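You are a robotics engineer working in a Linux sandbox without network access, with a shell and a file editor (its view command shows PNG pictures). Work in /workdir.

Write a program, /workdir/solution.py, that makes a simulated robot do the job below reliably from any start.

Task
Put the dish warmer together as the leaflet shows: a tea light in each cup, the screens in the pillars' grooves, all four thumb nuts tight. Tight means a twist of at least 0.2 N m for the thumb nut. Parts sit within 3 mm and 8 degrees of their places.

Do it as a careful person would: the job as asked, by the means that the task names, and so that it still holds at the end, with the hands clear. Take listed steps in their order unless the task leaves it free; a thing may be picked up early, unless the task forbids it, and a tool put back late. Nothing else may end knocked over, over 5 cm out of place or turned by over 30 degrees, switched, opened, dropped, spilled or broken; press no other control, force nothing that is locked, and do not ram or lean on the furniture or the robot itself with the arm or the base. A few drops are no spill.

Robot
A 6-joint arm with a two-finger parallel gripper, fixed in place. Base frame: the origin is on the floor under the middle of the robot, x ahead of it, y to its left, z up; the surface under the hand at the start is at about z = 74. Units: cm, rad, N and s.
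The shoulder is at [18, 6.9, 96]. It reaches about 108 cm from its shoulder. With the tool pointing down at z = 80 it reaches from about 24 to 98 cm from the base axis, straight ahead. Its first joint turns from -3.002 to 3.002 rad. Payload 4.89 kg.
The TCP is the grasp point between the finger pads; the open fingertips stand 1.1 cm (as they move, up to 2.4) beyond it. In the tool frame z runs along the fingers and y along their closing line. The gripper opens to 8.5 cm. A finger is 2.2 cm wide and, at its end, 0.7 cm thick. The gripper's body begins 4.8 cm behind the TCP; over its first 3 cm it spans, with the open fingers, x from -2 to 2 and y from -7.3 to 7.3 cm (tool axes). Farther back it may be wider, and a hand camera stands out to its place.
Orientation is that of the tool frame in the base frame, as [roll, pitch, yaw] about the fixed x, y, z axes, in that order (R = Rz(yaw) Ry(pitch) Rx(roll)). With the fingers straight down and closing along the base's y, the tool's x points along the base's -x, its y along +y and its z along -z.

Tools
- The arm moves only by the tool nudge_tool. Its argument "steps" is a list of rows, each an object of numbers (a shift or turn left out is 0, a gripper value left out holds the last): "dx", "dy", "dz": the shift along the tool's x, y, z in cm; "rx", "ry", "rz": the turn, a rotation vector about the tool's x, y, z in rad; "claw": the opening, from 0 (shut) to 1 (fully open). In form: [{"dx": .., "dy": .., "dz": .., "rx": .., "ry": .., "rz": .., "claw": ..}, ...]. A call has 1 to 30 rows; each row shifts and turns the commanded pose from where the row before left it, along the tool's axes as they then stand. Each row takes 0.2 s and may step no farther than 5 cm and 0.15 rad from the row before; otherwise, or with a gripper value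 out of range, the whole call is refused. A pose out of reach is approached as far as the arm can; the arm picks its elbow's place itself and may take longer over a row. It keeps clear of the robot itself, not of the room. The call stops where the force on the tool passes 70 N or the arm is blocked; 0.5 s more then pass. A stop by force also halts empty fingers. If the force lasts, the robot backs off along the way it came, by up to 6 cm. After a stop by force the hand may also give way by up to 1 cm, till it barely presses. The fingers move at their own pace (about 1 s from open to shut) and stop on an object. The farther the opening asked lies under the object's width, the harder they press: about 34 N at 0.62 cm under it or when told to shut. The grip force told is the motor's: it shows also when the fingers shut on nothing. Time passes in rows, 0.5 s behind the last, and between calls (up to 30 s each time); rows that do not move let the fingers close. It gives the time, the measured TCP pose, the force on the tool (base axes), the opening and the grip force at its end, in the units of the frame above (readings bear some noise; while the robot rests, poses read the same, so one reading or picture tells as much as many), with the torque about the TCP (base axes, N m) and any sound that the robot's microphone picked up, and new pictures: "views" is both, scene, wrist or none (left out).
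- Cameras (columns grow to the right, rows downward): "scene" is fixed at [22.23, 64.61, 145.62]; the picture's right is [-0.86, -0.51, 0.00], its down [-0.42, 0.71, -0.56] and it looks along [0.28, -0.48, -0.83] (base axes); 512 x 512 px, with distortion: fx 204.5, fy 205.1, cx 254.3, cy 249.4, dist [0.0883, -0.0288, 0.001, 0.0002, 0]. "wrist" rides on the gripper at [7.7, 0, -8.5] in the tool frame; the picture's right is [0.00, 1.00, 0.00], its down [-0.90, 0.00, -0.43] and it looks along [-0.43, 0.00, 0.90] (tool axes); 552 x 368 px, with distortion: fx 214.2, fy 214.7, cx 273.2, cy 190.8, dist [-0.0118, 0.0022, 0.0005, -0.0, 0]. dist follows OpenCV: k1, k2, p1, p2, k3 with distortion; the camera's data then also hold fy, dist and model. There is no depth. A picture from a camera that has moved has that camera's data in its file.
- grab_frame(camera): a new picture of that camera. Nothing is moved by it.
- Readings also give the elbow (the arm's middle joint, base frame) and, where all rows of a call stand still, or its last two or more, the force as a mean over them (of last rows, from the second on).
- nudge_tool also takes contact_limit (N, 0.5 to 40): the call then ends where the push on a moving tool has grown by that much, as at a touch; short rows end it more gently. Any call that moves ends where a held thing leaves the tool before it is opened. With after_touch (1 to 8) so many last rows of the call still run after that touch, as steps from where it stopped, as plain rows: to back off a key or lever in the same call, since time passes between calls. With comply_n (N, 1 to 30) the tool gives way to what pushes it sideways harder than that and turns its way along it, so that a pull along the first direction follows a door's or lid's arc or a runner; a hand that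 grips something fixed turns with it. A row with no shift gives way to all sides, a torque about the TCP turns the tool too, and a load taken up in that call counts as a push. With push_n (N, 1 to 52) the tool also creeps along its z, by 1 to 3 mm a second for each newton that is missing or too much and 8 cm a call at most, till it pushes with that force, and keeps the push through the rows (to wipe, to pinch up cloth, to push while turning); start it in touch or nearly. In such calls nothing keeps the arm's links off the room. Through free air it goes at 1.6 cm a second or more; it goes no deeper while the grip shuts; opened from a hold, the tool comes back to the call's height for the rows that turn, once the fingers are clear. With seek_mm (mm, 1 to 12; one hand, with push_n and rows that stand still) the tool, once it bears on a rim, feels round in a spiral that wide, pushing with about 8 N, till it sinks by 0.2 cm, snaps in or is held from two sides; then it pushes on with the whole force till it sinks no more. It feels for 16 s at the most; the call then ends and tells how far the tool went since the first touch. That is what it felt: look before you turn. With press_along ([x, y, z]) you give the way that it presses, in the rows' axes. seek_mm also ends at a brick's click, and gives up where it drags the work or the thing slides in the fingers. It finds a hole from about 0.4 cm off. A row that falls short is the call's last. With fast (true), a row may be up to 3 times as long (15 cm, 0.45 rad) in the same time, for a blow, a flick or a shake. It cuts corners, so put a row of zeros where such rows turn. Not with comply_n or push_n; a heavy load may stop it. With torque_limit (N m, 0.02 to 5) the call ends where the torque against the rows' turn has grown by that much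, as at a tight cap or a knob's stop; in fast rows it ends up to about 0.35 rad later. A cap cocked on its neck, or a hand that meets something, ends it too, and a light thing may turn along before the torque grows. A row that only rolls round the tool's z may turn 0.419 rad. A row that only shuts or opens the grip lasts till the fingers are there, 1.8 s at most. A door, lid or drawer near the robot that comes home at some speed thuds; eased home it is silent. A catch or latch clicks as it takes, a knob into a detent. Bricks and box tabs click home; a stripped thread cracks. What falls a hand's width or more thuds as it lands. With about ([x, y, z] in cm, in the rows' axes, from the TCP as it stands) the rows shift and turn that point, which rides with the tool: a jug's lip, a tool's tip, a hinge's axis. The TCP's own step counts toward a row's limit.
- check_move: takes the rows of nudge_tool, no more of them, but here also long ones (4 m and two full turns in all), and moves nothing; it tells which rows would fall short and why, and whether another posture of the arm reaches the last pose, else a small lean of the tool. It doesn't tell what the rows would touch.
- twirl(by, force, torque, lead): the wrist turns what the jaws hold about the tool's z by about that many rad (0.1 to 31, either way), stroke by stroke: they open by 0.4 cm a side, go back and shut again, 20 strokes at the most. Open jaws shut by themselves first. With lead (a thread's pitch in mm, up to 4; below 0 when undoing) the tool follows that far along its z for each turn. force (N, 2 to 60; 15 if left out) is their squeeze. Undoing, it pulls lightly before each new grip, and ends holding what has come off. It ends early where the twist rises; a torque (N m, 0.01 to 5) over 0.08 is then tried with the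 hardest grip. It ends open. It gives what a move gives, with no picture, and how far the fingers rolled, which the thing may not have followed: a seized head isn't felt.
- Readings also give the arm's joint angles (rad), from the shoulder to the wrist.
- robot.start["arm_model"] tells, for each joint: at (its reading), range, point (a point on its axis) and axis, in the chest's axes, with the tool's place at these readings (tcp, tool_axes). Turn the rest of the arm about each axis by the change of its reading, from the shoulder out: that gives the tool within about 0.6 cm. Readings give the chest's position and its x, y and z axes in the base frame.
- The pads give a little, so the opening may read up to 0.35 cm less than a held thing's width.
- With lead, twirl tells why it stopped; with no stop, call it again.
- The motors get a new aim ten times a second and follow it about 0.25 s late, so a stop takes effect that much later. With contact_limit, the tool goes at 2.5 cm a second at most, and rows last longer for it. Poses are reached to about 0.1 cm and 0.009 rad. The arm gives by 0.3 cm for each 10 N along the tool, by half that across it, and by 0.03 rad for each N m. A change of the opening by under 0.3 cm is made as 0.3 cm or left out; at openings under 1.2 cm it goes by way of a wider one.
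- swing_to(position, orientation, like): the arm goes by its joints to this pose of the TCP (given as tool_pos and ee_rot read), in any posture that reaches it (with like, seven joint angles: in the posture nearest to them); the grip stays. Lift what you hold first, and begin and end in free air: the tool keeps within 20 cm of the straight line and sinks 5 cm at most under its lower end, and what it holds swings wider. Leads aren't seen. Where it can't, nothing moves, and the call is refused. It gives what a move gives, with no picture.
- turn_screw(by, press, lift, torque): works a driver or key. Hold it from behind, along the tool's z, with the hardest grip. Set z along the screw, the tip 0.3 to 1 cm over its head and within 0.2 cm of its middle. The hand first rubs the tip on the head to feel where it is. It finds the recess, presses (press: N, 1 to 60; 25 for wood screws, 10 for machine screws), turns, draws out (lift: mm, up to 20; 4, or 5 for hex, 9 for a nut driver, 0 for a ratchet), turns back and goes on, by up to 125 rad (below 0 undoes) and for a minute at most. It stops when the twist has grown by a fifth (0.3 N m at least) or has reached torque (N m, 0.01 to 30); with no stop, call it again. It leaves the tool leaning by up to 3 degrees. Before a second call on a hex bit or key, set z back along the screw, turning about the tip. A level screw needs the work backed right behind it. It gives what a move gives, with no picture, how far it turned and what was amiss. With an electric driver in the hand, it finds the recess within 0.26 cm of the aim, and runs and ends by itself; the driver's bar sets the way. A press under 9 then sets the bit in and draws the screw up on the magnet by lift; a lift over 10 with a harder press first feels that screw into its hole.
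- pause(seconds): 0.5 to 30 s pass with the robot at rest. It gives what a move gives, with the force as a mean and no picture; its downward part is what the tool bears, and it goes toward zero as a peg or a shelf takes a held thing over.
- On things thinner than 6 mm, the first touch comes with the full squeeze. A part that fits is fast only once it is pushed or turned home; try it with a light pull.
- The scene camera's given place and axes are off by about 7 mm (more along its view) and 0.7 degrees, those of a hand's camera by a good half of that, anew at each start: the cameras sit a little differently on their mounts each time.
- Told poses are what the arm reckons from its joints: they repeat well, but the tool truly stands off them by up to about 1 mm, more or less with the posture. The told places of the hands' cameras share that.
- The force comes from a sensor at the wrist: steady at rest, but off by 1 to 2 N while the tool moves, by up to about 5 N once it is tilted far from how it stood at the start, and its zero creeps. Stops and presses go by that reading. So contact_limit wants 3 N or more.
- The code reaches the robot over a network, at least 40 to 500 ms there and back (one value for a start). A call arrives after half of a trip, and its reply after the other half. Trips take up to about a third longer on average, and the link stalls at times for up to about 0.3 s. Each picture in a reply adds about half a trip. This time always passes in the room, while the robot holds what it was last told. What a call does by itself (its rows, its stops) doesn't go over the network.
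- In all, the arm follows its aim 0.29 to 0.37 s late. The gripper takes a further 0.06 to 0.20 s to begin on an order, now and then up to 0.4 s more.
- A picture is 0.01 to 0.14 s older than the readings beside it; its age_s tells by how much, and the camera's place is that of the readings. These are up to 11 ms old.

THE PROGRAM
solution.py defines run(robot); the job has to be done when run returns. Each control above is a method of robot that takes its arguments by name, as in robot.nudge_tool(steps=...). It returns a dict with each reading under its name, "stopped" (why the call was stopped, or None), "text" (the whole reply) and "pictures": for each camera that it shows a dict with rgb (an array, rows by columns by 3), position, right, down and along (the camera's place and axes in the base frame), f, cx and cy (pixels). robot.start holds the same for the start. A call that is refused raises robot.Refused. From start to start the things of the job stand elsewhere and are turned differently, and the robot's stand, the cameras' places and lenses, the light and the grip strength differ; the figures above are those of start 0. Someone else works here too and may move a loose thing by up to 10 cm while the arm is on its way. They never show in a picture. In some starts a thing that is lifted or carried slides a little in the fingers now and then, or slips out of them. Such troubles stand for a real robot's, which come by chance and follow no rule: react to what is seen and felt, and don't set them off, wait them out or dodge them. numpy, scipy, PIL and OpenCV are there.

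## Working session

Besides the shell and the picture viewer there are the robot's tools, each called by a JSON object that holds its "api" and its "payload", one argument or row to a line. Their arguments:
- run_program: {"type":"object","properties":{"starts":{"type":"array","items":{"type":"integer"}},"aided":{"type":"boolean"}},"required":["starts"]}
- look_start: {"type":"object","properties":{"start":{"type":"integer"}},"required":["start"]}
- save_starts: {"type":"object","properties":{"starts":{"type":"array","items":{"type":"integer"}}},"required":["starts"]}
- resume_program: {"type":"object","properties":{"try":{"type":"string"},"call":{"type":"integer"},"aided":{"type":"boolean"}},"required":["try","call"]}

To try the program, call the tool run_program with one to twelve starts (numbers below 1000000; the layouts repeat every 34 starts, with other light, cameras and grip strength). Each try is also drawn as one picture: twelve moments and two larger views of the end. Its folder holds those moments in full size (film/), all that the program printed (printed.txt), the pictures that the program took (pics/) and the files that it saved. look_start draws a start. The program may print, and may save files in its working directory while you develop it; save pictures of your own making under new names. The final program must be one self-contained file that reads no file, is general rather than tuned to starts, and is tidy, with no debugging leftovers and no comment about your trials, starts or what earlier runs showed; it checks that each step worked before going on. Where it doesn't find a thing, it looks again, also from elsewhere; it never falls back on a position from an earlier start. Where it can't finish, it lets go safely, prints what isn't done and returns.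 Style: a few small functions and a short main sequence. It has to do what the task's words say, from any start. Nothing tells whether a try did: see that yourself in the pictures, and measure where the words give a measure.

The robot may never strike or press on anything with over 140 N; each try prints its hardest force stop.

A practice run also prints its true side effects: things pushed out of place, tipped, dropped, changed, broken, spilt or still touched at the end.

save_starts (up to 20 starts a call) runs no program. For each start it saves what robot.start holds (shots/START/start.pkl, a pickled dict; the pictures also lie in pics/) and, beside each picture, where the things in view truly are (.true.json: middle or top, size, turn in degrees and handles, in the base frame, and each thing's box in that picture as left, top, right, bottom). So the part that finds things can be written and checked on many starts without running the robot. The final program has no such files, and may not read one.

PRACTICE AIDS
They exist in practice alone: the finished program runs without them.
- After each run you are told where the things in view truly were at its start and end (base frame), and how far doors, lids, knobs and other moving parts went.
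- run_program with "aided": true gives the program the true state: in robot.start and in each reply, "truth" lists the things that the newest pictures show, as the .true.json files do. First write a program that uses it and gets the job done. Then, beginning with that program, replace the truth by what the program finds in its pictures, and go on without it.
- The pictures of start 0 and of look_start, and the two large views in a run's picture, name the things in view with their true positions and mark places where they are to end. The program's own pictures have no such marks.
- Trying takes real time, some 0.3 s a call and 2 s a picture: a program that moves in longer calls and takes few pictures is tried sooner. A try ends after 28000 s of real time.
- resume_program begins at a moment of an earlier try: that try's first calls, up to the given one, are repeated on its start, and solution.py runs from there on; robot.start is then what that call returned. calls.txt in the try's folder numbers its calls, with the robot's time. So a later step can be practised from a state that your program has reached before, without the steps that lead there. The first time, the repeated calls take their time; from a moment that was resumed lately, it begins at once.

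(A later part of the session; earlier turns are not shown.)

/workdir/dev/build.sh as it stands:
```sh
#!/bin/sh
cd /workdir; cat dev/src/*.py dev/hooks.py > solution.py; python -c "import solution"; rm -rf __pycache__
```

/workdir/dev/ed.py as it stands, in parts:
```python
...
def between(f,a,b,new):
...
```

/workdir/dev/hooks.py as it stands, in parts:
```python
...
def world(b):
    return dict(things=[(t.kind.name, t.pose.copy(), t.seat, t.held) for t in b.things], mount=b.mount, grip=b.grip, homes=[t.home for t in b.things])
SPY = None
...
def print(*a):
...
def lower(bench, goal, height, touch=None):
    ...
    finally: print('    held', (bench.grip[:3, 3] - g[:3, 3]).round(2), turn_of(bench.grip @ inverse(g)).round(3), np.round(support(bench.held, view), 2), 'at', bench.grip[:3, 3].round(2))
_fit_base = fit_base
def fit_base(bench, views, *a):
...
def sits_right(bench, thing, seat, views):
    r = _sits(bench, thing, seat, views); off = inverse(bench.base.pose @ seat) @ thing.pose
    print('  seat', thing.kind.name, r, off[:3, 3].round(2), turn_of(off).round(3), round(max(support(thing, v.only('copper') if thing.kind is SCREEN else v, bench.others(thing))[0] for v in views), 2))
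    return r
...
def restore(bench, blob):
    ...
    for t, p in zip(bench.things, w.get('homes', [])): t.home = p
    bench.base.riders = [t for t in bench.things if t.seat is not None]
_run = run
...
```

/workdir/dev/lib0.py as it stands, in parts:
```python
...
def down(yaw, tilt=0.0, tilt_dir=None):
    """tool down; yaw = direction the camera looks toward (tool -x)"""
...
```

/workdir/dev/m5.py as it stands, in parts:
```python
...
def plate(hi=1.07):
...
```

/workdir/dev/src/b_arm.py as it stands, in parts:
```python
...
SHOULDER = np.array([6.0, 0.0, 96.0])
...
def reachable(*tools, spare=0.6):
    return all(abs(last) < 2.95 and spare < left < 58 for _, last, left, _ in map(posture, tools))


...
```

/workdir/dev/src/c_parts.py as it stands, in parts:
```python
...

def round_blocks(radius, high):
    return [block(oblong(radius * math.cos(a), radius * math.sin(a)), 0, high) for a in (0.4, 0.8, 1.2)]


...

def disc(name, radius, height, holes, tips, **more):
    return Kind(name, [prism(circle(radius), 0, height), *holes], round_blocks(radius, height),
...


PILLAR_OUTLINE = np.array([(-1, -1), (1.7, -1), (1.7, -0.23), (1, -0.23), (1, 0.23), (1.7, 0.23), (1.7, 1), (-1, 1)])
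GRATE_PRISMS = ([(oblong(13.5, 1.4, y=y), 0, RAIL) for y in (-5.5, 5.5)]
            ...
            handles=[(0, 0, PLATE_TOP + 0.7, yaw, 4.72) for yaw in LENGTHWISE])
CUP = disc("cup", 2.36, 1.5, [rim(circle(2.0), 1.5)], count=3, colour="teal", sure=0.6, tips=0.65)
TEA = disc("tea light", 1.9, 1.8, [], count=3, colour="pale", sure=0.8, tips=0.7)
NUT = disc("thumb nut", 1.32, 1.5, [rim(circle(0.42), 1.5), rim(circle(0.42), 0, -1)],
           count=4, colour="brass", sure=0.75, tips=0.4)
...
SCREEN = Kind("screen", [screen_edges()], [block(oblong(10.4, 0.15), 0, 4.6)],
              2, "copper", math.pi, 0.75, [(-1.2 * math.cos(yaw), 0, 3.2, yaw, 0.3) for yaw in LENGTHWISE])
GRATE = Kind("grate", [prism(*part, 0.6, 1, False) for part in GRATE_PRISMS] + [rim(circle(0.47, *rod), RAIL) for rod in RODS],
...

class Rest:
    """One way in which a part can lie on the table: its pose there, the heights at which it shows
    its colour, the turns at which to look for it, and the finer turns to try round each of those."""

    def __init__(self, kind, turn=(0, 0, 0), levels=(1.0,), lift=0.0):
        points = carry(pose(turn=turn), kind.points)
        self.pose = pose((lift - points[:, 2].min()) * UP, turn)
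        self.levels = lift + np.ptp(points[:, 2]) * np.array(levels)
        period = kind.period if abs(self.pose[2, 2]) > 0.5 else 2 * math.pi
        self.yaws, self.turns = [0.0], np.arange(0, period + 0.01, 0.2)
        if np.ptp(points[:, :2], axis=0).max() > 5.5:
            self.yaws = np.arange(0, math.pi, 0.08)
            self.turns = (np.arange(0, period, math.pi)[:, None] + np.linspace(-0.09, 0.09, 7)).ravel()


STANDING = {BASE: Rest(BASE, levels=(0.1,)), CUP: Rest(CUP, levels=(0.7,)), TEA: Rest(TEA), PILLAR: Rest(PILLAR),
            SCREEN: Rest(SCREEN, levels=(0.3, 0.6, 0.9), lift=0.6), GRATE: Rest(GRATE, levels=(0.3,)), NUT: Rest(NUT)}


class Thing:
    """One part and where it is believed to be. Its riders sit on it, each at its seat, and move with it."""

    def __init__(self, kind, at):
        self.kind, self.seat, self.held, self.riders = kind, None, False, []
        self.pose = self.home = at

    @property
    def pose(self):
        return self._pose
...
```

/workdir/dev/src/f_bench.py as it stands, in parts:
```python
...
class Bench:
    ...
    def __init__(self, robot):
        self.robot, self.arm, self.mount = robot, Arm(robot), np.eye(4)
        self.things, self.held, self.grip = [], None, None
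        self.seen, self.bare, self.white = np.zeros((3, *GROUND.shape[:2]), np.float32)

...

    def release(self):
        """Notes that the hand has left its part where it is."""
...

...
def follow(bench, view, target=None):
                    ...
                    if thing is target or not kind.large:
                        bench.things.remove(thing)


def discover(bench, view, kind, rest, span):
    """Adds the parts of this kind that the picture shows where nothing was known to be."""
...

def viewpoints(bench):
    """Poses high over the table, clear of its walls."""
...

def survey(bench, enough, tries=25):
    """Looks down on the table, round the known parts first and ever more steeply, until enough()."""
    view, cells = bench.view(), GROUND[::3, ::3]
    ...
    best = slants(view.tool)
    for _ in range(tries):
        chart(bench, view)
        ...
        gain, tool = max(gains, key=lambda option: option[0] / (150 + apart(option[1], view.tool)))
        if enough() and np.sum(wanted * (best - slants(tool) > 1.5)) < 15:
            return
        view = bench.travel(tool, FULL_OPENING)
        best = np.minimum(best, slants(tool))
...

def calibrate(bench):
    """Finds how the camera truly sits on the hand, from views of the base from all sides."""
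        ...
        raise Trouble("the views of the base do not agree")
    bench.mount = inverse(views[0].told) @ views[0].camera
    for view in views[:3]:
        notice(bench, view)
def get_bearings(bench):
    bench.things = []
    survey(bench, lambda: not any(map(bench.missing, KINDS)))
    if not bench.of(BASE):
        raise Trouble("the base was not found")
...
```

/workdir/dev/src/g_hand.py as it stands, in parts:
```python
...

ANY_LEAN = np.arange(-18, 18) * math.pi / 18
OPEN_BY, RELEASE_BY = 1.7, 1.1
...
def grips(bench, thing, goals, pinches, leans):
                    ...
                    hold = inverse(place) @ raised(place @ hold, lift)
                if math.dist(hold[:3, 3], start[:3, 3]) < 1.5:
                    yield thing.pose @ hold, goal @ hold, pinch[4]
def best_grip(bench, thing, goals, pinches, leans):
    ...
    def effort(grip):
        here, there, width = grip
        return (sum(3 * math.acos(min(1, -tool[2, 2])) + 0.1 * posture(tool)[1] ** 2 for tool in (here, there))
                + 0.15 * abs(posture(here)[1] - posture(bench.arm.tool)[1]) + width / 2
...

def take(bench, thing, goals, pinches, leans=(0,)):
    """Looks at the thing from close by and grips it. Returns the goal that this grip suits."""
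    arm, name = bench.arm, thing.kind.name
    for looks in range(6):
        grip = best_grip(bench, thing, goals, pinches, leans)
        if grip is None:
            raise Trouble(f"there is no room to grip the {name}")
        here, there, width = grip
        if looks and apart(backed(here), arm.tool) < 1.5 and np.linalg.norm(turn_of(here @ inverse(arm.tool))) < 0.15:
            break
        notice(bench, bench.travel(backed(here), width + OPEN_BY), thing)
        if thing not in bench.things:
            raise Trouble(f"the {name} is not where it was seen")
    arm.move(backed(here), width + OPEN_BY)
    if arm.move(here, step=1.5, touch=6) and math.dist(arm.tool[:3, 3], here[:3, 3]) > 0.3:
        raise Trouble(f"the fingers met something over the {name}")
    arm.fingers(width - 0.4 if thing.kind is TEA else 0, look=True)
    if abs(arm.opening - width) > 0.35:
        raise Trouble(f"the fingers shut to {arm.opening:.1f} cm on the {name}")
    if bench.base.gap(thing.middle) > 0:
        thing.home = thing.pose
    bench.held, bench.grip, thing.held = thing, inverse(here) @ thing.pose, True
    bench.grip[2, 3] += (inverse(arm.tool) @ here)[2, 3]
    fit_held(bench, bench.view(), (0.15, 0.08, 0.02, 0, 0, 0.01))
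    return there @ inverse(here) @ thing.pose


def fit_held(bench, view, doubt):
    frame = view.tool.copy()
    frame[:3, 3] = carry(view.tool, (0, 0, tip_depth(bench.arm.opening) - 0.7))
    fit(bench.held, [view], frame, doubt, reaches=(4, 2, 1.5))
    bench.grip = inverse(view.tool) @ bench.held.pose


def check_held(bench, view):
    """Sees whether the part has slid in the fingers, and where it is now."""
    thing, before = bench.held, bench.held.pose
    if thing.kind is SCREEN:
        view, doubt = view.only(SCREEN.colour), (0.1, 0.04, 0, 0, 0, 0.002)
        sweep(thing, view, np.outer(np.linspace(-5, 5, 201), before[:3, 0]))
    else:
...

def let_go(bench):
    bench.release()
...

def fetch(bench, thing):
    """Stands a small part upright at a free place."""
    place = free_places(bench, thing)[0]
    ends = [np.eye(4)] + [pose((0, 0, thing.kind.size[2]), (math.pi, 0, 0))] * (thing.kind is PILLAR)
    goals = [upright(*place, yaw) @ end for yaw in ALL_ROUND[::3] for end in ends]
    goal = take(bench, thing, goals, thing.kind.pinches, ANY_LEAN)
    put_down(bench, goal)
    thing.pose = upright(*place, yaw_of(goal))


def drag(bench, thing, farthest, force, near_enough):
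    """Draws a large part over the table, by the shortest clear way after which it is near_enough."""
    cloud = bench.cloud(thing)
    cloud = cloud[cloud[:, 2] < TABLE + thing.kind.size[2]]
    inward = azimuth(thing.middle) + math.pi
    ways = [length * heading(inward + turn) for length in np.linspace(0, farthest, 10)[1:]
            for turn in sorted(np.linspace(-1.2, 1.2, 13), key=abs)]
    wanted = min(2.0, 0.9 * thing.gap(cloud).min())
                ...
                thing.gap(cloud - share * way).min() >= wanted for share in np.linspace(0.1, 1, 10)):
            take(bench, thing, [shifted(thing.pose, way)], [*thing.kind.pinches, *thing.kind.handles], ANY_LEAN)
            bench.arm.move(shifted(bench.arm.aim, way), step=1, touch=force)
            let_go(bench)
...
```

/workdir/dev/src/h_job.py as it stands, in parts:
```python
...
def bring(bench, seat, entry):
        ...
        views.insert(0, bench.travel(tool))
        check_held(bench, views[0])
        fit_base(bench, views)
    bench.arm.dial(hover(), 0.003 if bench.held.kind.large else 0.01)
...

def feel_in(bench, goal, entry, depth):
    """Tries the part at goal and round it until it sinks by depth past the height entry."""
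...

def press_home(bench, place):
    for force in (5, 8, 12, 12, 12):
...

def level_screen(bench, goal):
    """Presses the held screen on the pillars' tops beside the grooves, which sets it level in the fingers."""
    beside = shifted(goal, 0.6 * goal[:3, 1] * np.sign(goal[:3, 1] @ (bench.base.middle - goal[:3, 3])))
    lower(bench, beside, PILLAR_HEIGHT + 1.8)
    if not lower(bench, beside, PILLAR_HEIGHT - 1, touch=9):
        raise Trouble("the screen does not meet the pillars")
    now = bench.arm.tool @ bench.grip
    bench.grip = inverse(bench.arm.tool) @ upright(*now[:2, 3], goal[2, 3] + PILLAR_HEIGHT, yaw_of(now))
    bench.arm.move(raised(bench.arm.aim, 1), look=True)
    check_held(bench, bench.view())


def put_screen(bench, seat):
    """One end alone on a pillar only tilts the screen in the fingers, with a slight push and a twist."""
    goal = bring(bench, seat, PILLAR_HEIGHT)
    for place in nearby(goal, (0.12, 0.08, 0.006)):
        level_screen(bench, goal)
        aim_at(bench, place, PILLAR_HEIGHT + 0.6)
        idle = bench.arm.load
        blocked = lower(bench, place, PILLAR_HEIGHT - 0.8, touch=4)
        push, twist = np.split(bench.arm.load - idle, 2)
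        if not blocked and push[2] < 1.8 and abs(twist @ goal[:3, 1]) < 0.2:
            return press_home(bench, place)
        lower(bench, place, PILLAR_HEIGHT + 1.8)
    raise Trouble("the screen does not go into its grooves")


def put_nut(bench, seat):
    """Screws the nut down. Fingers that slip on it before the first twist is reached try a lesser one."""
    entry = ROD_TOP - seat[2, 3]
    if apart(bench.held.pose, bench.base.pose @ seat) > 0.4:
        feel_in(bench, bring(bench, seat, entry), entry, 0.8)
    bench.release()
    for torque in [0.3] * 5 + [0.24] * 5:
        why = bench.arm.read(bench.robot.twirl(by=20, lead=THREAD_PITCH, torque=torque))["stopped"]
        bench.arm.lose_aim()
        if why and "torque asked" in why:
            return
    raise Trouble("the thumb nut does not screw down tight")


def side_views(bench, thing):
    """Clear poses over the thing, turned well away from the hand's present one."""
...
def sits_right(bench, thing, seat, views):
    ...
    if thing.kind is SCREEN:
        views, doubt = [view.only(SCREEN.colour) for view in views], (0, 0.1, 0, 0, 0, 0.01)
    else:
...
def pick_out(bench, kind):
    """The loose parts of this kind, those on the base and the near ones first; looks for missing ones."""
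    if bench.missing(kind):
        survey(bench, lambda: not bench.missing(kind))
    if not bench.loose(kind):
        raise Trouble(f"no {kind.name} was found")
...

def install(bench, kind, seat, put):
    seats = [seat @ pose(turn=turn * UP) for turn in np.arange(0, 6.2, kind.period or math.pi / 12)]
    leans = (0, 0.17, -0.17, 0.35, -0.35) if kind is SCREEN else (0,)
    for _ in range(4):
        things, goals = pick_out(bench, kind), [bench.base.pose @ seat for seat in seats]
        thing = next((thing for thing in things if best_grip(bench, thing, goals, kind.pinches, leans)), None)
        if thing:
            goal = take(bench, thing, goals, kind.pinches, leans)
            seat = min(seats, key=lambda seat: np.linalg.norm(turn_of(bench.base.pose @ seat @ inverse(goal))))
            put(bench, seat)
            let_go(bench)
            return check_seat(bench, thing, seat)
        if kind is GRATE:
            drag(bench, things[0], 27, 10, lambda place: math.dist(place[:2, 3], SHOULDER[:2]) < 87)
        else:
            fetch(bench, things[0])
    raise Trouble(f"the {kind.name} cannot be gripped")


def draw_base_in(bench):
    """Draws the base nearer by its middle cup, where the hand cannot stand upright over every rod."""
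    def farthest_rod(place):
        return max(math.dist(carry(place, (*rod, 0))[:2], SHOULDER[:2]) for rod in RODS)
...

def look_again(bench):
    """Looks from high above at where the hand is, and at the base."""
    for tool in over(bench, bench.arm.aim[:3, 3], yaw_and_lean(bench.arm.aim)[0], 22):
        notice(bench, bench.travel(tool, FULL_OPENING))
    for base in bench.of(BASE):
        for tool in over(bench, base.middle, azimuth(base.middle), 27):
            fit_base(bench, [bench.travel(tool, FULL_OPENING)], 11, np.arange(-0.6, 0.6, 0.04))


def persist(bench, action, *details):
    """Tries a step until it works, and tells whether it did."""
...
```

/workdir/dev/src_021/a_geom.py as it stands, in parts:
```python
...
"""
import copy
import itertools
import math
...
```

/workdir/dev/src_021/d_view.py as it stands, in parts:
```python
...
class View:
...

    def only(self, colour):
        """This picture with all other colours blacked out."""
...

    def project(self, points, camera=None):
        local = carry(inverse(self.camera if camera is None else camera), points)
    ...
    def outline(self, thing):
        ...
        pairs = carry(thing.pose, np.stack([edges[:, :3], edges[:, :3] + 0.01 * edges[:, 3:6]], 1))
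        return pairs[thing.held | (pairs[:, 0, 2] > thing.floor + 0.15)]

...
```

View /workdir/dev/out/a.jpg

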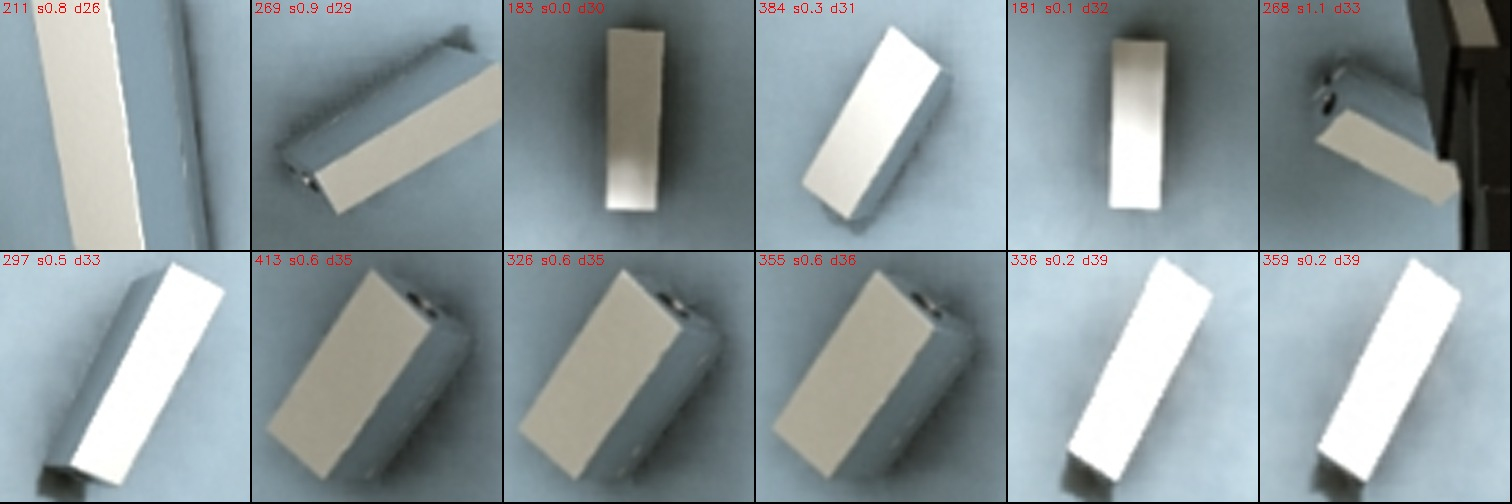

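```bash
cd /workdir && python - <<'E'
import sys; sys.path.insert(0,'dev'); from ed import *
# ---- arm: the wrist stays off the table
sub('b','''    return all(abs(last) < 2.95 and spare < left < 58 for _, last, left, _ in map(posture, tools))''',
'''    return all(abs(last) < 2.95 and spare < left < 58 and housings[:, 2].min() > TABLE + 8
               for _, last, left, housings in map(posture, tools))''')
# ---- parts
sub('c','''def round_blocks(radius, high):
    return [block(oblong(radius * math.cos(a), radius * math.sin(a)), 0, high) for a in (0.4, 0.8, 1.2)]
''','''def round_blocks(radius, low, high):
    return [block(oblong(radius * math.cos(a), radius * math.sin(a)), low, high) for a in (0.4, 0.8, 1.2)]
''')
between('c','def disc(','PILLAR_OUTLINE =','''def disc(name, tiers, holes, tips, **more):
    """A round part made of tiers (radius, low, high), the widest first."""
    return Kind(name, [prism(circle(radius), *heights) for radius, *heights in tiers] + holes,
                [box for tier in tiers for box in round_blocks(*tier)],
                pinches=[(0, 0, tips, yaw, 2 * tiers[0][0]) for yaw in ALL_ROUND], **more)


''')
sub('c','disc("cup", 2.36, 1.5, ','disc("cup", [(2.36, 0, 1.5)], ')
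sub('c','disc("tea light", 1.9, 1.8, ','disc("tea light", [(1.9, 0, 1.8)], ')
sub('c','disc("thumb nut", 1.32, 1.5, ','disc("thumb nut", [(1.32, 0.33, 1.5), (0.75, 0, 0.33)], ')
sub('c','[(-1.2 * math.cos(yaw), 0, 3.2','[(-2 * math.cos(yaw), 0, 3.2')
between('c','class Rest:','class Thing:','''class Rest:
    """One way in which a part can lie on the table: its pose there, the heights at which it shows
    its colour, the turns at which to look for it, and the finer turns to try round each of those."""

    def __init__(self, kind, turn=(0, 0, 0), levels=(1.0,), lift=0.0):
        points = carry(pose(turn=turn), kind.points)
        length, width, height = np.ptp(points, axis=0)
        self.pose, self.levels = pose((lift - points[:, 2].min()) * UP, turn), lift + height * np.array(levels)
        period = kind.period if abs(self.pose[2, 2]) > 0.99 else 2 * math.pi
        self.yaws, self.turns = [0.0], np.arange(0, period + 0.01, 0.2)
        if max(length / width, width / length) > 1.5:
            step = 0.08 if kind.large else 0.2
            self.yaws = np.arange(0, math.pi, step)
            self.turns = (np.arange(0, period, math.pi)[:, None] + np.linspace(-1.1, 1.1, 7) * step).ravel()


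FLIPPED, ON_EDGE, ON_BACK, ON_SIDE = (0, math.pi, 0), (0, math.pi / 2, 0), (0, -math.pi / 2, 0), (math.pi / 2, 0, 0)
UPRIGHT_FACE = (0.3, 0.6, 0.9)
RESTS = {BASE: [Rest(BASE, levels=(0.1,))],
         GRATE: [Rest(GRATE, levels=(0.3,))],
         SCREEN: [Rest(SCREEN, levels=UPRIGHT_FACE, lift=0.6)],
         CUP: [Rest(CUP, levels=(0.7,)), Rest(CUP, FLIPPED), Rest(CUP, ON_EDGE, UPRIGHT_FACE)],
         TEA: [Rest(TEA), Rest(TEA, FLIPPED), Rest(TEA, ON_EDGE, (0.8,))],
         NUT: [Rest(NUT), Rest(NUT, FLIPPED), Rest(NUT, ON_EDGE, UPRIGHT_FACE)],
         PILLAR: [Rest(PILLAR, turn) for turn in ((0, 0, 0), ON_EDGE, ON_BACK, ON_SIDE)]}


''')
# ---- pictures
between('d','    def only(','    def project(','')
sub('a','import copy\n','')
sub('d','thing.floor + 0.15','thing.floor + 0.4')
# ---- bench
sub('f','self.things, self.held, self.grip = [], None, None','self.things, self.held, self.grip, self.strayed = [], None, None, set()')
sub('f','''    def release(self):''','''    def forget(self, thing):
        """Gives a part up as gone; from now on, parts of its kind may lie any way up."""
        self.things.remove(thing)
        self.strayed.add(thing.kind)

    def release(self):''')
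sub('f','''                        bench.things.remove(thing)''','''                        bench.forget(thing)''')
between('f','def discover(','def viewpoints(','''def sightings(bench, view, kind, centre, span, others):
    """Parts of this kind that the picture shows round centre where none of the others is, the surest first."""
    strayed, found = kind in bench.strayed, []
    for rest in RESTS[kind][:None if strayed else 1]:
        taken = [other for other in others if other.kind in KINDS]
        for guess, likeness in guesses(view, kind, rest, centre, span):
            thing = Thing(kind, guess)
            if slant(view.camera, thing.middle) > 1.2 or any(other.gap(thing.middle) < 0.8 for other in taken):
                continue
            taken += [thing] * kind.large
            score, shown = settle(thing, view, 1.5 if kind.large else 1.0, rest.turns, others)
            if (score > kind.sure - 0.1 * strayed or kind.large and likeness > 0.68) and shown > 0.65:
                if on_table(thing, view, others) > (0.1 if kind is SCREEN else 0.3 if strayed else 0.5):
                    found.append(((score - 0.5) * len(view.edges(thing, others)[0]), thing))
    return [thing for _, thing in sorted(found, key=lambda sighting: -sighting[0])]


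def notice(bench, view, target=None):
    """Brings what is known of the table up to date with a picture."""
    if target and target.kind in bench.strayed:
        for thing in sightings(bench, view, target.kind, target.middle, 2, bench.others(target))[:1]:
            target.pose = thing.pose if target.gap(thing.middle) < 2 else target.pose
    follow(bench, view, target)
    for kind in KINDS:
        if bench.missing(kind) or not kind.large:
            for thing in sightings(bench, view, kind, view.tool[:3, 3], 40 if bench.missing(kind) else 10, bench.things):
                if all(other.gap(thing.middle) > 0.5 for other in bench.of(kind)):
                    bench.things.append(thing)
    screens = bench.loose(SCREEN)
    if len(screens) == 2 and apart(screens[0].pose, screens[1].pose) < 6:
        rack = upright(*(screens[0].middle + screens[1].middle)[:2] / 2, TABLE, yaw_of(screens[0].pose))
        bench.things = bench.others(*bench.of(RACK)) + [Thing(RACK, rack)]


''')
sub('f','''def survey(bench, enough, tries=25):
    """Looks down on the table, round the known parts first and ever more steeply, until enough()."""''','''def survey(bench, looks=25):
    """Looks down on the table, round the known parts first and ever more steeply.
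    After each look it yields whether it has covered their surroundings."""''')
sub('f','for _ in range(tries):','for _ in range(looks):')
sub('f','''        if enough() and np.sum(wanted * (best - slants(tool) > 1.5)) < 15:
            return
''','''        yield np.sum(wanted * (best - slants(tool) > 1.5)) < 15
''')
sub('f','''    survey(bench, lambda: not any(map(bench.missing, KINDS)))
''','''    for covered in survey(bench):
        if covered and not any(map(bench.missing, KINDS)):
            break
''')
sub('f','''def calibrate(bench):''','''def look_below(bench):
    """Looks from higher up at the table under the hand."""
    for tool in over(bench, bench.arm.aim[:3, 3], yaw_and_lean(bench.arm.aim)[0], 20):
        notice(bench, bench.travel(tool, FULL_OPENING))


def calibrate(bench):''')
sub('f','''    bench.mount = inverse(views[0].told) @ views[0].camera
''','''    bench.mount, bench.strayed = inverse(views[0].told) @ views[0].camera, set()
''')
# ---- hand
sub('g','ANY_LEAN = np.arange(-18, 18) * math.pi / 18','ANY_LEAN = ALL_ROUND')
sub('g','if math.dist(hold[:3, 3], start[:3, 3]) < 1.5:','if math.dist(hold[:3, 3], start[:3, 3]) < (1.5 if thing.kind.large else 0.9):')
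sub('g','sum(3 * math.acos(min(1, -tool[2, 2])) +','sum(8 * math.acos(min(1, -tool[2, 2])) ** 2 +')
between('g','def take(','def let_go(','''def take(bench, thing, goals, pinches, leans=(0,)):
    """Looks at the thing from close by and grips it. Returns the goal that this grip suits, or
    None where the closer look shows that no grip suits any."""
    arm, name = bench.arm, thing.kind.name
    for looks in range(6):
        grip = best_grip(bench, thing, goals, pinches, leans)
        if grip is None:
            return None
        here, there, width = grip
        if looks and apart(backed(here), arm.tool) < 1.5 and np.linalg.norm(turn_of(here @ inverse(arm.tool))) < 0.15:
            break
        notice(bench, bench.travel(backed(here), width + OPEN_BY), thing)
        if thing not in bench.things:
            raise Trouble(f"the {name} is not where it was seen")
    else:
        raise Trouble(f"the looks at the {name} do not agree")
    arm.move(backed(here), width + OPEN_BY)
    if arm.move(here, step=1.5, touch=6) and math.dist(arm.tool[:3, 3], here[:3, 3]) > 0.3:
        raise Trouble(f"the fingers met something over the {name}")
    arm.fingers(width - 0.4 if thing.kind is TEA else 0, look=True)
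    if abs(arm.opening - width) > 0.35:
        raise Trouble(f"the fingers shut to {arm.opening:.1f} cm on the {name}")
    goal = there @ inverse(here) @ thing.pose
    if bench.base.gap(thing.middle) > 0:
        thing.home = thing.pose
    bench.held, bench.grip, thing.held = thing, inverse(here) @ thing.pose, True
    bench.grip[2, 3] += (inverse(arm.tool) @ here)[2, 3]
    if thing.kind is SCREEN:
        check_screen(bench, bench.view())
    else:
        fit_held(bench, bench.view(), (0.15, 0.08, 0.02, 0, 0, 0.01))
    return goal


def fit_held(bench, view, doubt):
    frame = view.tool.copy()
    frame[:3, 3] = carry(view.tool, (0, 0, tip_depth(bench.arm.opening) - 0.7))
    fit(bench.held, [view], frame, doubt, reaches=(4, 2, 1.5))
    bench.grip = inverse(view.tool) @ bench.held.pose


def check_held(bench, view):
    """Sees whether the part has slid down in the fingers, and where it is now."""
    thing, before = bench.held, bench.held.pose
    slides = [x * view.tool[:3, 0] - z * UP for x in (0, -0.1, 0.1) for z in np.arange(-0.1, 1.2, 0.1)]
    sweep(thing, view, np.array(slides))
    doubt = (0.12, 0.05, 0.15, 0, 0.04, 0.01)
    if np.linalg.norm(view.project(thing.middle) - view.project(carry(before, thing.kind.middle))) < 1.5:
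        thing.pose, doubt = before, (0.04, 0.04, 0.02, 0, 0.003, 0.004)
    fit_held(bench, view, doubt)
    if support(thing, view)[0] < 0.3:
        raise Trouble(f"the {thing.kind.name} does not show in the fingers")


def check_screen(bench, view):
    """Sees where along its length a level screen is held; its end needs a plain background."""
    sweep(bench.held, view, np.outer(np.linspace(-1.5, 1.5, 101), bench.held.pose[:3, 0]))
    fit_held(bench, view, (0.1, 0.05, 0, 0, 0, 0.004))
    if support(bench.held, view)[0] < 0.3:
        raise Trouble("the screen does not show in the fingers")


''')
between('g','def fetch(','def drag(','''def fetch(bench, thing):
    """Sets a small part down at a free place: upright if one grip can do that, else on its edge,
    which is half way there, else as it lies."""
    kind, place = thing.kind, free_places(bench, thing)[0]
    standing = [np.eye(4)] + [Rest(kind, FLIPPED).pose] * (kind is PILLAR)
    on_edge = [Rest(kind, ON_EDGE).pose @ pose(turn=spin * UP) for spin in ALL_ROUND[:12] if thing.pose[2, 2] < -0.5]
    as_it_lies = [shifted(thing.pose, -thing.middle * (1, 1, 0) - thing.floor * UP)]
    for rests in (standing, on_edge, as_it_lies):
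        goal = take(bench, thing, [upright(*place, yaw) @ rest for yaw in ALL_ROUND[::3] for rest in rests], kind.pinches, ANY_LEAN)
        if goal is not None:
            put_down(bench, goal)
            bench.forget(thing)
            return look_below(bench)
    raise Trouble(f"there is no room to grip the {kind.name}")


''')
sub('g','''            take(bench, thing, [shifted(thing.pose, way)], [*thing.kind.pinches, *thing.kind.handles], ANY_LEAN)
''','''            pinches, leans = [*thing.kind.pinches, *thing.kind.handles], np.arange(-6, 7) * math.pi / 18
            if take(bench, thing, [shifted(thing.pose, way)], pinches, leans) is None:
                raise Trouble(f"there is no room to grip the {thing.kind.name}")
''')
# ---- job
sub('h','''        check_held(bench, views[0])
''','''        if bench.held.kind is not SCREEN:
            check_held(bench, views[0])
''')
between('h','def feel_in(','def press_home(','''def feel_in(bench, goal, entry, depth, enough=0.27):
    """Tries the part at goal and round it until it sinks by depth, or at least enough, past the height entry."""
    for place in nearby(goal, (0.12, 0.12, 0.007 * bench.held.kind.large)):
        aim_at(bench, place, entry + 0.5)
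        if not lower(bench, place, entry - depth, touch=4) or height_over(bench, goal) < entry - enough:
            return place
        lower(bench, place, entry + 0.5)
    raise Trouble(f"the {bench.held.kind.name} does not go into its place")


''')
between('h','def level_screen(','def side_views(','''def level_screen(bench, goal):
    """Presses the held screen on the pillars' tops beside the grooves, which sets it level in the
    fingers, and then looks at it over the dark plate."""
    inward = goal[:3, 1] * np.sign(goal[:3, 1] @ (bench.base.middle - goal[:3, 3]))
    lower(bench, shifted(goal, 0.6 * inward), PILLAR_HEIGHT + 1.8)
    if not lower(bench, shifted(goal, 0.6 * inward), PILLAR_HEIGHT - 1, touch=9):
        raise Trouble("the screen does not meet the pillars")
    now = bench.arm.tool @ bench.grip
    bench.grip = inverse(bench.arm.tool) @ upright(*now[:2, 3], goal[2, 3] + PILLAR_HEIGHT, yaw_of(now))
    bench.arm.move(raised(bench.arm.aim, 1))
    bench.arm.move(shifted(bench.arm.aim, 1.3 * inward), look=True)
    check_screen(bench, bench.view())


def put_screen(bench, seat):
    """One end alone on a pillar only tilts the screen in the fingers, with a slight push and a twist."""
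    goal = bring(bench, seat, PILLAR_HEIGHT)
    for place in nearby(goal, (0.12, 0.08, 0.006)):
        level_screen(bench, goal)
        aim_at(bench, place, PILLAR_HEIGHT + 0.6)
        idle = bench.arm.load
        blocked = lower(bench, place, PILLAR_HEIGHT - 0.8, touch=4)
        push, twist = np.split(bench.arm.load - idle, 2)
        if not blocked and push[2] + 10 * abs(twist @ goal[:3, 1]) < 2.7:
            return press_home(bench, place)
        lower(bench, place, PILLAR_HEIGHT + 1.8)
    raise Trouble("the screen does not go into its grooves")


def put_nut(bench, seat):
    """Screws the nut down. Fingers that slip on it before the first twist is reached try a lesser one."""
    entry = ROD_TOP - seat[2, 3]
    if apart(bench.held.pose, bench.base.pose @ seat) > 0.4:
        goal = feel_in(bench, bring(bench, seat, entry), entry, 0.8, 0.37)
        if height_over(bench, goal) < 0.5:
            raise Trouble("the thumb nut does not meet the thread")
    bench.release()
    for torque in [0.3] * 6 + [0.24] * 4:
        why = bench.arm.read(bench.robot.twirl(by=20, lead=THREAD_PITCH, torque=torque))["stopped"]
        bench.arm.lose_aim()
        if why and "torque asked" in why:
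            return
        if why and "nothing" in why:
            break
    raise Trouble("the thumb nut does not screw down tight")


''')
sub('h','''        views, doubt = [view.only(SCREEN.colour) for view in views], (0, 0.1, 0, 0, 0, 0.01)''','''        doubt = (0, 0.1, 0, 0, 0, 0.01)''')
sub('h','''    if bench.missing(kind):
        survey(bench, lambda: not bench.missing(kind))
''','''    for _ in survey(bench) if bench.missing(kind) else ():
        if not bench.missing(kind):
            break
''')
between('h','def install(','def draw_base_in(','''def install(bench, kind, seat, put):
    """Takes a part of this kind, if need be after setting it right or nearer, and puts it in its seat."""
    seats = [seat @ pose(turn=turn * UP) for turn in np.arange(0, 6.2, kind.period or math.pi / 12)]
    leans = (0, 0.17, -0.17, 0.35, -0.35) if kind is SCREEN else (0,)
    for _ in range(6):
        things, goals = pick_out(bench, kind), [bench.base.pose @ seat for seat in seats]
        for thing in things:
            goal = take(bench, thing, goals, kind.pinches, leans) if thing in bench.things else None
            if goal is not None:
                seat = min(seats, key=lambda seat: np.linalg.norm(turn_of(bench.base.pose @ seat @ inverse(goal))))
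                put(bench, seat)
                let_go(bench)
                return check_seat(bench, thing, seat)
        thing = pick_out(bench, kind)[0]
        if kind is GRATE:
            drag(bench, thing, 27, 10, lambda place: math.dist(place[:2, 3], SHOULDER[:2]) < 87)
        elif kind is not SCREEN:
            fetch(bench, thing)
    raise Trouble(f"the {kind.name} cannot be gripped")


''')
sub('h','''            bench.things.remove(thing)
        bench.robot.pause''','''            bench.forget(thing)
        bench.robot.pause''')
between('h','def look_again(','def persist(','''def look_again(bench):
    """Looks from high above at where the hand is, and at the base."""
    look_below(bench)
    for base in bench.of(BASE):
        for tool in over(bench, base.middle, azimuth(base.middle), 27):
            fit_base(bench, [bench.travel(tool, FULL_OPENING)], 11, np.arange(-0.6, 0.6, 0.04))


''')
h='/workdir/dev/hooks.py'
sub(h,"support(thing, v.only('copper') if thing.kind is SCREEN else v, bench","support(thing, v, bench")
sub(h,"_fit_base = fit_base","""_check_screen = check_screen
def check_screen(bench, view):
    g = bench.grip.copy()
    try: _check_screen(bench, view)
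    finally: print('    screen', (bench.grip[:3, 3] - g[:3, 3]).round(2), turn_of(bench.grip @ inverse(g)).round(3), np.round(support(bench.held, view), 2), 'at', bench.grip[:3, 3].round(2))
_fetch = fetch
def fetch(bench, thing):
    print('fetch', thing.kind.name, thing.middle.round(1), 'up', thing.pose[2, :3].round(1)); _fetch(bench, thing)
_fit_base = fit_base""")
sub(h,"homes=[t.home for t in b.things])","homes=[t.home for t in b.things], strayed=[k.name for k in b.strayed])")
sub(h,"    bench.base.riders =","    bench.strayed = {names[n] for n in w.get('strayed', [])}\n    bench.base.riders =")
E
dev/build.sh; grep -n "STANDING\|\.only(" dev/*.py dev/src/*.py | cut -c1-120
```

```text
dev/k2.py:23:            for g in guesses(v,k,STANDING[k],v.tool[:3,3],40):
dev/k2.py:24:                t=Thing(k,g); s,sh=settle(t,v,1.0 if k.size.max()<7 else 1.5,STANDING[k].turns); d,a=err(t,
dev/k5.py:6:    w=e.get('world',dict(things=[],mount=np.eye(4))); v=viewof(e,w['mount']); T=[t for t in things_of(w,v.to
dev/k6.py:19:            for g,gs in guesses(v,k,STANDING[k],v.tool[:3,3],40):
dev/k6.py:24:                s,sh=settle(t,v,1.5,STANDING[k].turns)
```

```bash
cd /workdir; ls; ls dev dev/src; wc -l dev/src/*.py; cat dev/src/a_geom.py dev/src/b_arm.py
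```

```text
dev
pics
runs
shots
solution.py
start0
dev:
build.sh
c1.py
dv.py
ed.py
exp1.py
exp2.py
exp3.py
exp4.py
exp5.py
exp6.py
exp7.py
hooks.py
k1.py
k10.py
k11.py
k12.py
k13.py
k14.py
k15.py
k16.py
k2.py
k3.py
k4.py
k5.py
k6.py
k7.py
k8.py
k9.py
layouts.py
lib0.py
logm.py
lv.py
m0.npy
m1.npy
m1.py
m2.py
m3.py
m4.py
m5.py
m6.py
m7.py
m8.py
mkres.py
mont.py
mount_start0.npy
mount_start1.npy
mount_start13.npy
mount_start14.npy
mount_start2.npy
mount_start24.npy
mount_start5.npy
mount_start8.npy
out
q.py
room.py
sheet.py
src
src_021
st.py
t1.py
truth.py
vis0.py

dev/src:
a_geom.py
b_arm.py
c_parts.py
d_view.py
e_find.py
f_bench.py
g_hand.py
h_job.py
   82 dev/src/a_geom.py
  156 dev/src/b_arm.py
  184 dev/src/c_parts.py
  149 dev/src/d_view.py
   89 dev/src/e_find.py
  255 dev/src/f_bench.py
  191 dev/src/g_hand.py
  272 dev/src/h_job.py
 1378 total
"""Puts the dish warmer together: cups, tea lights, pillars, screens, grate and thumb nuts.

Lengths are in cm and angles in rad. A pose is a 4 x 4 matrix in the robot's base frame. The origin
of a part is the middle of its underside (of a pillar: the middle of the bore), with z up.
"""
import itertools
import math

import cv2
import numpy as np
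from scipy.spatial.transform import Rotation

TABLE = 74.0
UP = np.array([0.0, 0.0, 1.0])
SIGNS = list(itertools.product((1, -1), repeat=2))


class Trouble(Exception):
    """A step did not work out; the message tells what was seen or felt."""


# ---------------------------------------------------------------- poses

def pose(place=(0, 0, 0), turn=(0, 0, 0)):
    matrix = np.eye(4)
    matrix[:3, :3] = cv2.Rodrigues(np.array(turn, float))[0]
    matrix[:3, 3] = place
    return matrix


def upright(x, y, z, yaw=0.0):
    return pose((x, y, z), (0, 0, yaw))


def shifted(frame, by):
    return pose(by) @ frame


def raised(frame, by):
    return shifted(frame, by * UP)


def inverse(frame):
    return np.linalg.inv(frame)


def carry(frame, points):
    return np.asarray(points) @ frame[:3, :3].T + frame[:3, 3]


def turn_of(frame):
    return Rotation.from_matrix(frame[:3, :3]).as_rotvec()


def yaw_of(frame):
    return math.atan2(frame[1, 0], frame[0, 0])


def wrap(angle, period=2 * math.pi):
    return (angle + period / 2) % period - period / 2


def heading(yaw):
    return np.array([math.cos(yaw), math.sin(yaw), 0.0])


def apart(a, b):
    """Level distance between two poses."""
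    return math.dist(a[:2, 3], b[:2, 3])


def hand_pose(place, yaw, lean=(0, 0, 0)):
    """The tool pointing down with its camera facing along yaw, the fingertips swung out by lean."""
    return pose(place, np.cross(lean, UP)) @ pose(turn=yaw * UP) @ np.diag([-1.0, 1, -1, 1])


def yaw_and_lean(tool):
    out = tool[:3, 2] * (1, 1, 0)
    lean = out / np.sinc(math.acos(np.clip(-tool[2, 2], -1, 1)) / math.pi)
    level = pose(turn=np.cross(UP, lean)) @ tool
    return math.atan2(-level[1, 0], -level[0, 0]), lean


# ---------------------------------------------------------------- the arm

SHOULDER = np.array([6.0, 0.0, 96.0])
SIDE_OFFSET, WRIST_LINK, HAND_LENGTH, STRETCH = 13.4, 10.04, 24.18, 81.7
FULL_OPENING = 8.5


def azimuth(place):
    return math.atan2(place[1] - SHOULDER[1], place[0] - SHOULDER[0])


def posture(tool):
    """First and last joint angle, the reach left over, and the middles of the wrist's housings."""
    wrist = tool[:3, 3] - HAND_LENGTH * tool[:3, 2]
    first = azimuth(wrist) - math.asin(min(1, SIDE_OFFSET / math.dist(wrist[:2], SHOULDER[:2])))
    side = heading(first + math.pi / 2)
    link = np.cross(tool[:3, 2], side)
    link /= np.linalg.norm(link)
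    knuckle = wrist - WRIST_LINK * link
    forearm = knuckle - SIDE_OFFSET * side
    last = math.atan2(-link @ tool[:3, 1], -link @ tool[:3, 0])
    return first, -last, STRETCH - math.dist(forearm, SHOULDER), np.array([wrist, knuckle, forearm])


def reachable(*tools, spare=0.6):
    return all(abs(last) < 2.95 and spare < left < 58 and housings[:, 2].min() > TABLE + 8
               for _, last, left, housings in map(posture, tools))


def straight_way(start, goal, step=4.5):
    """Poses from start to goal, turning the way that the last joint's range allows."""
    (yaw, lean), (end_yaw, end_lean) = yaw_and_lean(start), yaw_and_lean(goal)
    (first, last), (end_first, end_last) = posture(start)[:2], posture(goal)[:2]
    swing = end_first - first - end_last + last
    swing += wrap(end_yaw - yaw - swing)
    shift = goal[:3, 3] - start[:3, 3]
    count = math.ceil(max(np.linalg.norm(shift) / step, 0.5,
                          math.hypot(swing, 1.3 * np.linalg.norm(end_lean - lean)) / 0.135))
    return [hand_pose(start[:3, 3] + s * shift, yaw + s * swing, lean + s * (end_lean - lean))
            for s in np.linspace(0, 1, count + 1)]


def tip_depth(opening):
    """How far the fingertips stand beyond the TCP."""
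    return float(np.interp(opening, (2.7, 3.8, 4.8, 6.5, 7.5, 8.5), (2.42, 2.3, 2.14, 1.8, 1.5, 1.11)))


def hand_boxes(opening):
    """Boxes round the fingers, their links, the body and the camera, in the tool frame."""
    half, tip = opening / 2, tip_depth(opening)
    finger = [((-1.1, half, tip - 3.9), (1.1, half + 0.9, tip)),
              ((-1.4, half + 0.3, tip - 4.5), (1.4, half + 1.5, tip - 0.9)),
              ((-1.9, half, -5.5), (1.9, min(half + 4.0, 7.3), tip - 3.6))]
    mirrored = [((lo[0], -hi[1], lo[2]), (hi[0], -lo[1], hi[2])) for lo, hi in finger]
    body = [((-2, -7.3, -9), (2, 7.3, -4.8)), ((-6, -4, -22), (4, 4, -7)), ((4, -2.3, -12), (10.3, 2.3, -7.2))]
    return np.array(finger + mirrored + body)


def lowest(tool, boxes):
    """The height of the lowest corner of boxes in the tool frame."""
    return tool[2, 3] + (boxes * tool[2, :3]).min(1).sum(1).min()


def clearance(tool, boxes, cloud):
    """How far the hand's boxes and the wrist stay from a cloud of points; below 0 out of reach."""
    if not reachable(tool):
        return -1.0
    local = carry(inverse(tool), cloud)
    local = local[(abs(local) < abs(boxes).max((0, 1)) + 3).all(1), None]
    outside = np.maximum(np.maximum(boxes[:, 0] - local, local - boxes[:, 1]), 0)
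    wrist = np.linalg.norm(cloud[cloud[:, 2] > TABLE + 3, None] - posture(tool)[3], axis=2)
    return min(np.linalg.norm(outside, axis=2).min(initial=3), wrist.min(initial=10) - 7)


class Arm:
    """Moves the tool to absolute poses. The robot takes steps from its last aim and does not tell
    that aim, so it is estimated from the readings."""

    def __init__(self, robot):
        self.robot = robot
        self.read(robot.start)
        self.lose_aim()

    def read(self, reply):
        self.reply = reply
        self.tool = pose(reply["tool_pos"], Rotation.from_euler("xyz", reply["ee_rot"]).as_rotvec())
        self.opening = reply["gripper_width"]
        return reply

    @property
    def load(self):
        """The force and the torque on the tool."""
        return np.r_[self.reply["contact_force"], self.reply["ft_torque"]]

    def lose_aim(self):
        self.aim, self.doubt = self.tool.copy(), np.diag([0.06] * 3 + [0.004] * 3) ** 2

    def track_aim(self, goal):
        """One Kalman step: a wrong idea of the aim's turn shows as a miss that grows with the way."""
        spread = np.eye(6)
        spread[:3, 3:] = np.cross(goal[:3, 3] - self.aim[:3, 3], np.eye(3))
        doubt = spread @ self.doubt @ spread.T + np.diag([0.003] * 3 + [0.0001] * 3) ** 2
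        miss = np.r_[self.tool[:3, 3] - goal[:3, 3], turn_of(self.tool @ inverse(goal))]
        if np.linalg.norm(miss[:3]) > 0.7 or np.linalg.norm(miss[3:]) > 0.03:
            return self.lose_aim()
        gain = doubt @ np.linalg.inv(doubt + np.diag([0.04] * 3 + [0.003] * 3) ** 2)
        fix = gain @ miss
        self.aim, self.doubt = pose(turn=fix[3:]) @ goal, doubt - gain @ doubt
        self.aim[:3, 3] = goal[:3, 3] + fix[:3]

    def move(self, goal, opening=None, step=4.5, look=False, touch=None):
        """Goes straight to goal. With touch (N) it stops at a contact, and tells whether it did."""
        way = straight_way(self.aim, goal, step)
        way += [way[-1]] * (2 if look else 0)
        for i in range(0, len(way) - 1, 30):
            leg = way[i:i + 31]
            rows = [dict(zip(("dx", "dy", "dz", "rx", "ry", "rz"), map(float, [*d[:3, 3], *turn_of(d)])))
                    for d in (inverse(a) @ b for a, b in zip(leg, leg[1:]))]
            if opening is not None:
                rows[0]["claw"] = float(np.clip(opening / FULL_OPENING, 0, 1))
            options = {"contact_limit": touch} if touch else {}
            if look and i + 31 >= len(way):
                options["views"] = "wrist"
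            if self.read(self.robot.nudge_tool(steps=rows, **options))["stopped"]:
                return self.stopped(goal, touch)
        if touch:
            self.aim = goal.copy()
        else:
            self.track_aim(goal)
        return False

    def stopped(self, goal, touch):
        why = self.reply["stopped"]
        if not touch or "as much as was asked" not in why:
            self.lose_aim()
            raise Trouble(why)
        line = goal[:3, 3] - self.aim[:3, 3]
        line /= np.linalg.norm(line)
        self.aim = shifted(self.aim, line * (line @ (self.tool[:3, 3] - self.aim[:3, 3])))
        self.doubt[:3, :3] += np.outer(line, line) * 0.1 ** 2
        return True

    def dial(self, goal, tolerance):
        """Goes to goal until its turn is met; the arm ignores small turns, so it swings away first."""
        for _ in range(8):
            self.move(goal)
            if np.linalg.norm(turn_of(self.tool @ inverse(goal)) * (0.5, 0.5, 1)) < tolerance:
                return
            self.move(goal @ pose(turn=(0, 0, 0.04)))
        self.move(goal)

    def fingers(self, opening, look=False):
        row = {"claw": float(np.clip(opening / FULL_OPENING, 0, 1))}
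        self.read(self.robot.nudge_tool(steps=[row, {"dz": 0.0}], **({"views": "wrist"} if look else {})))
```

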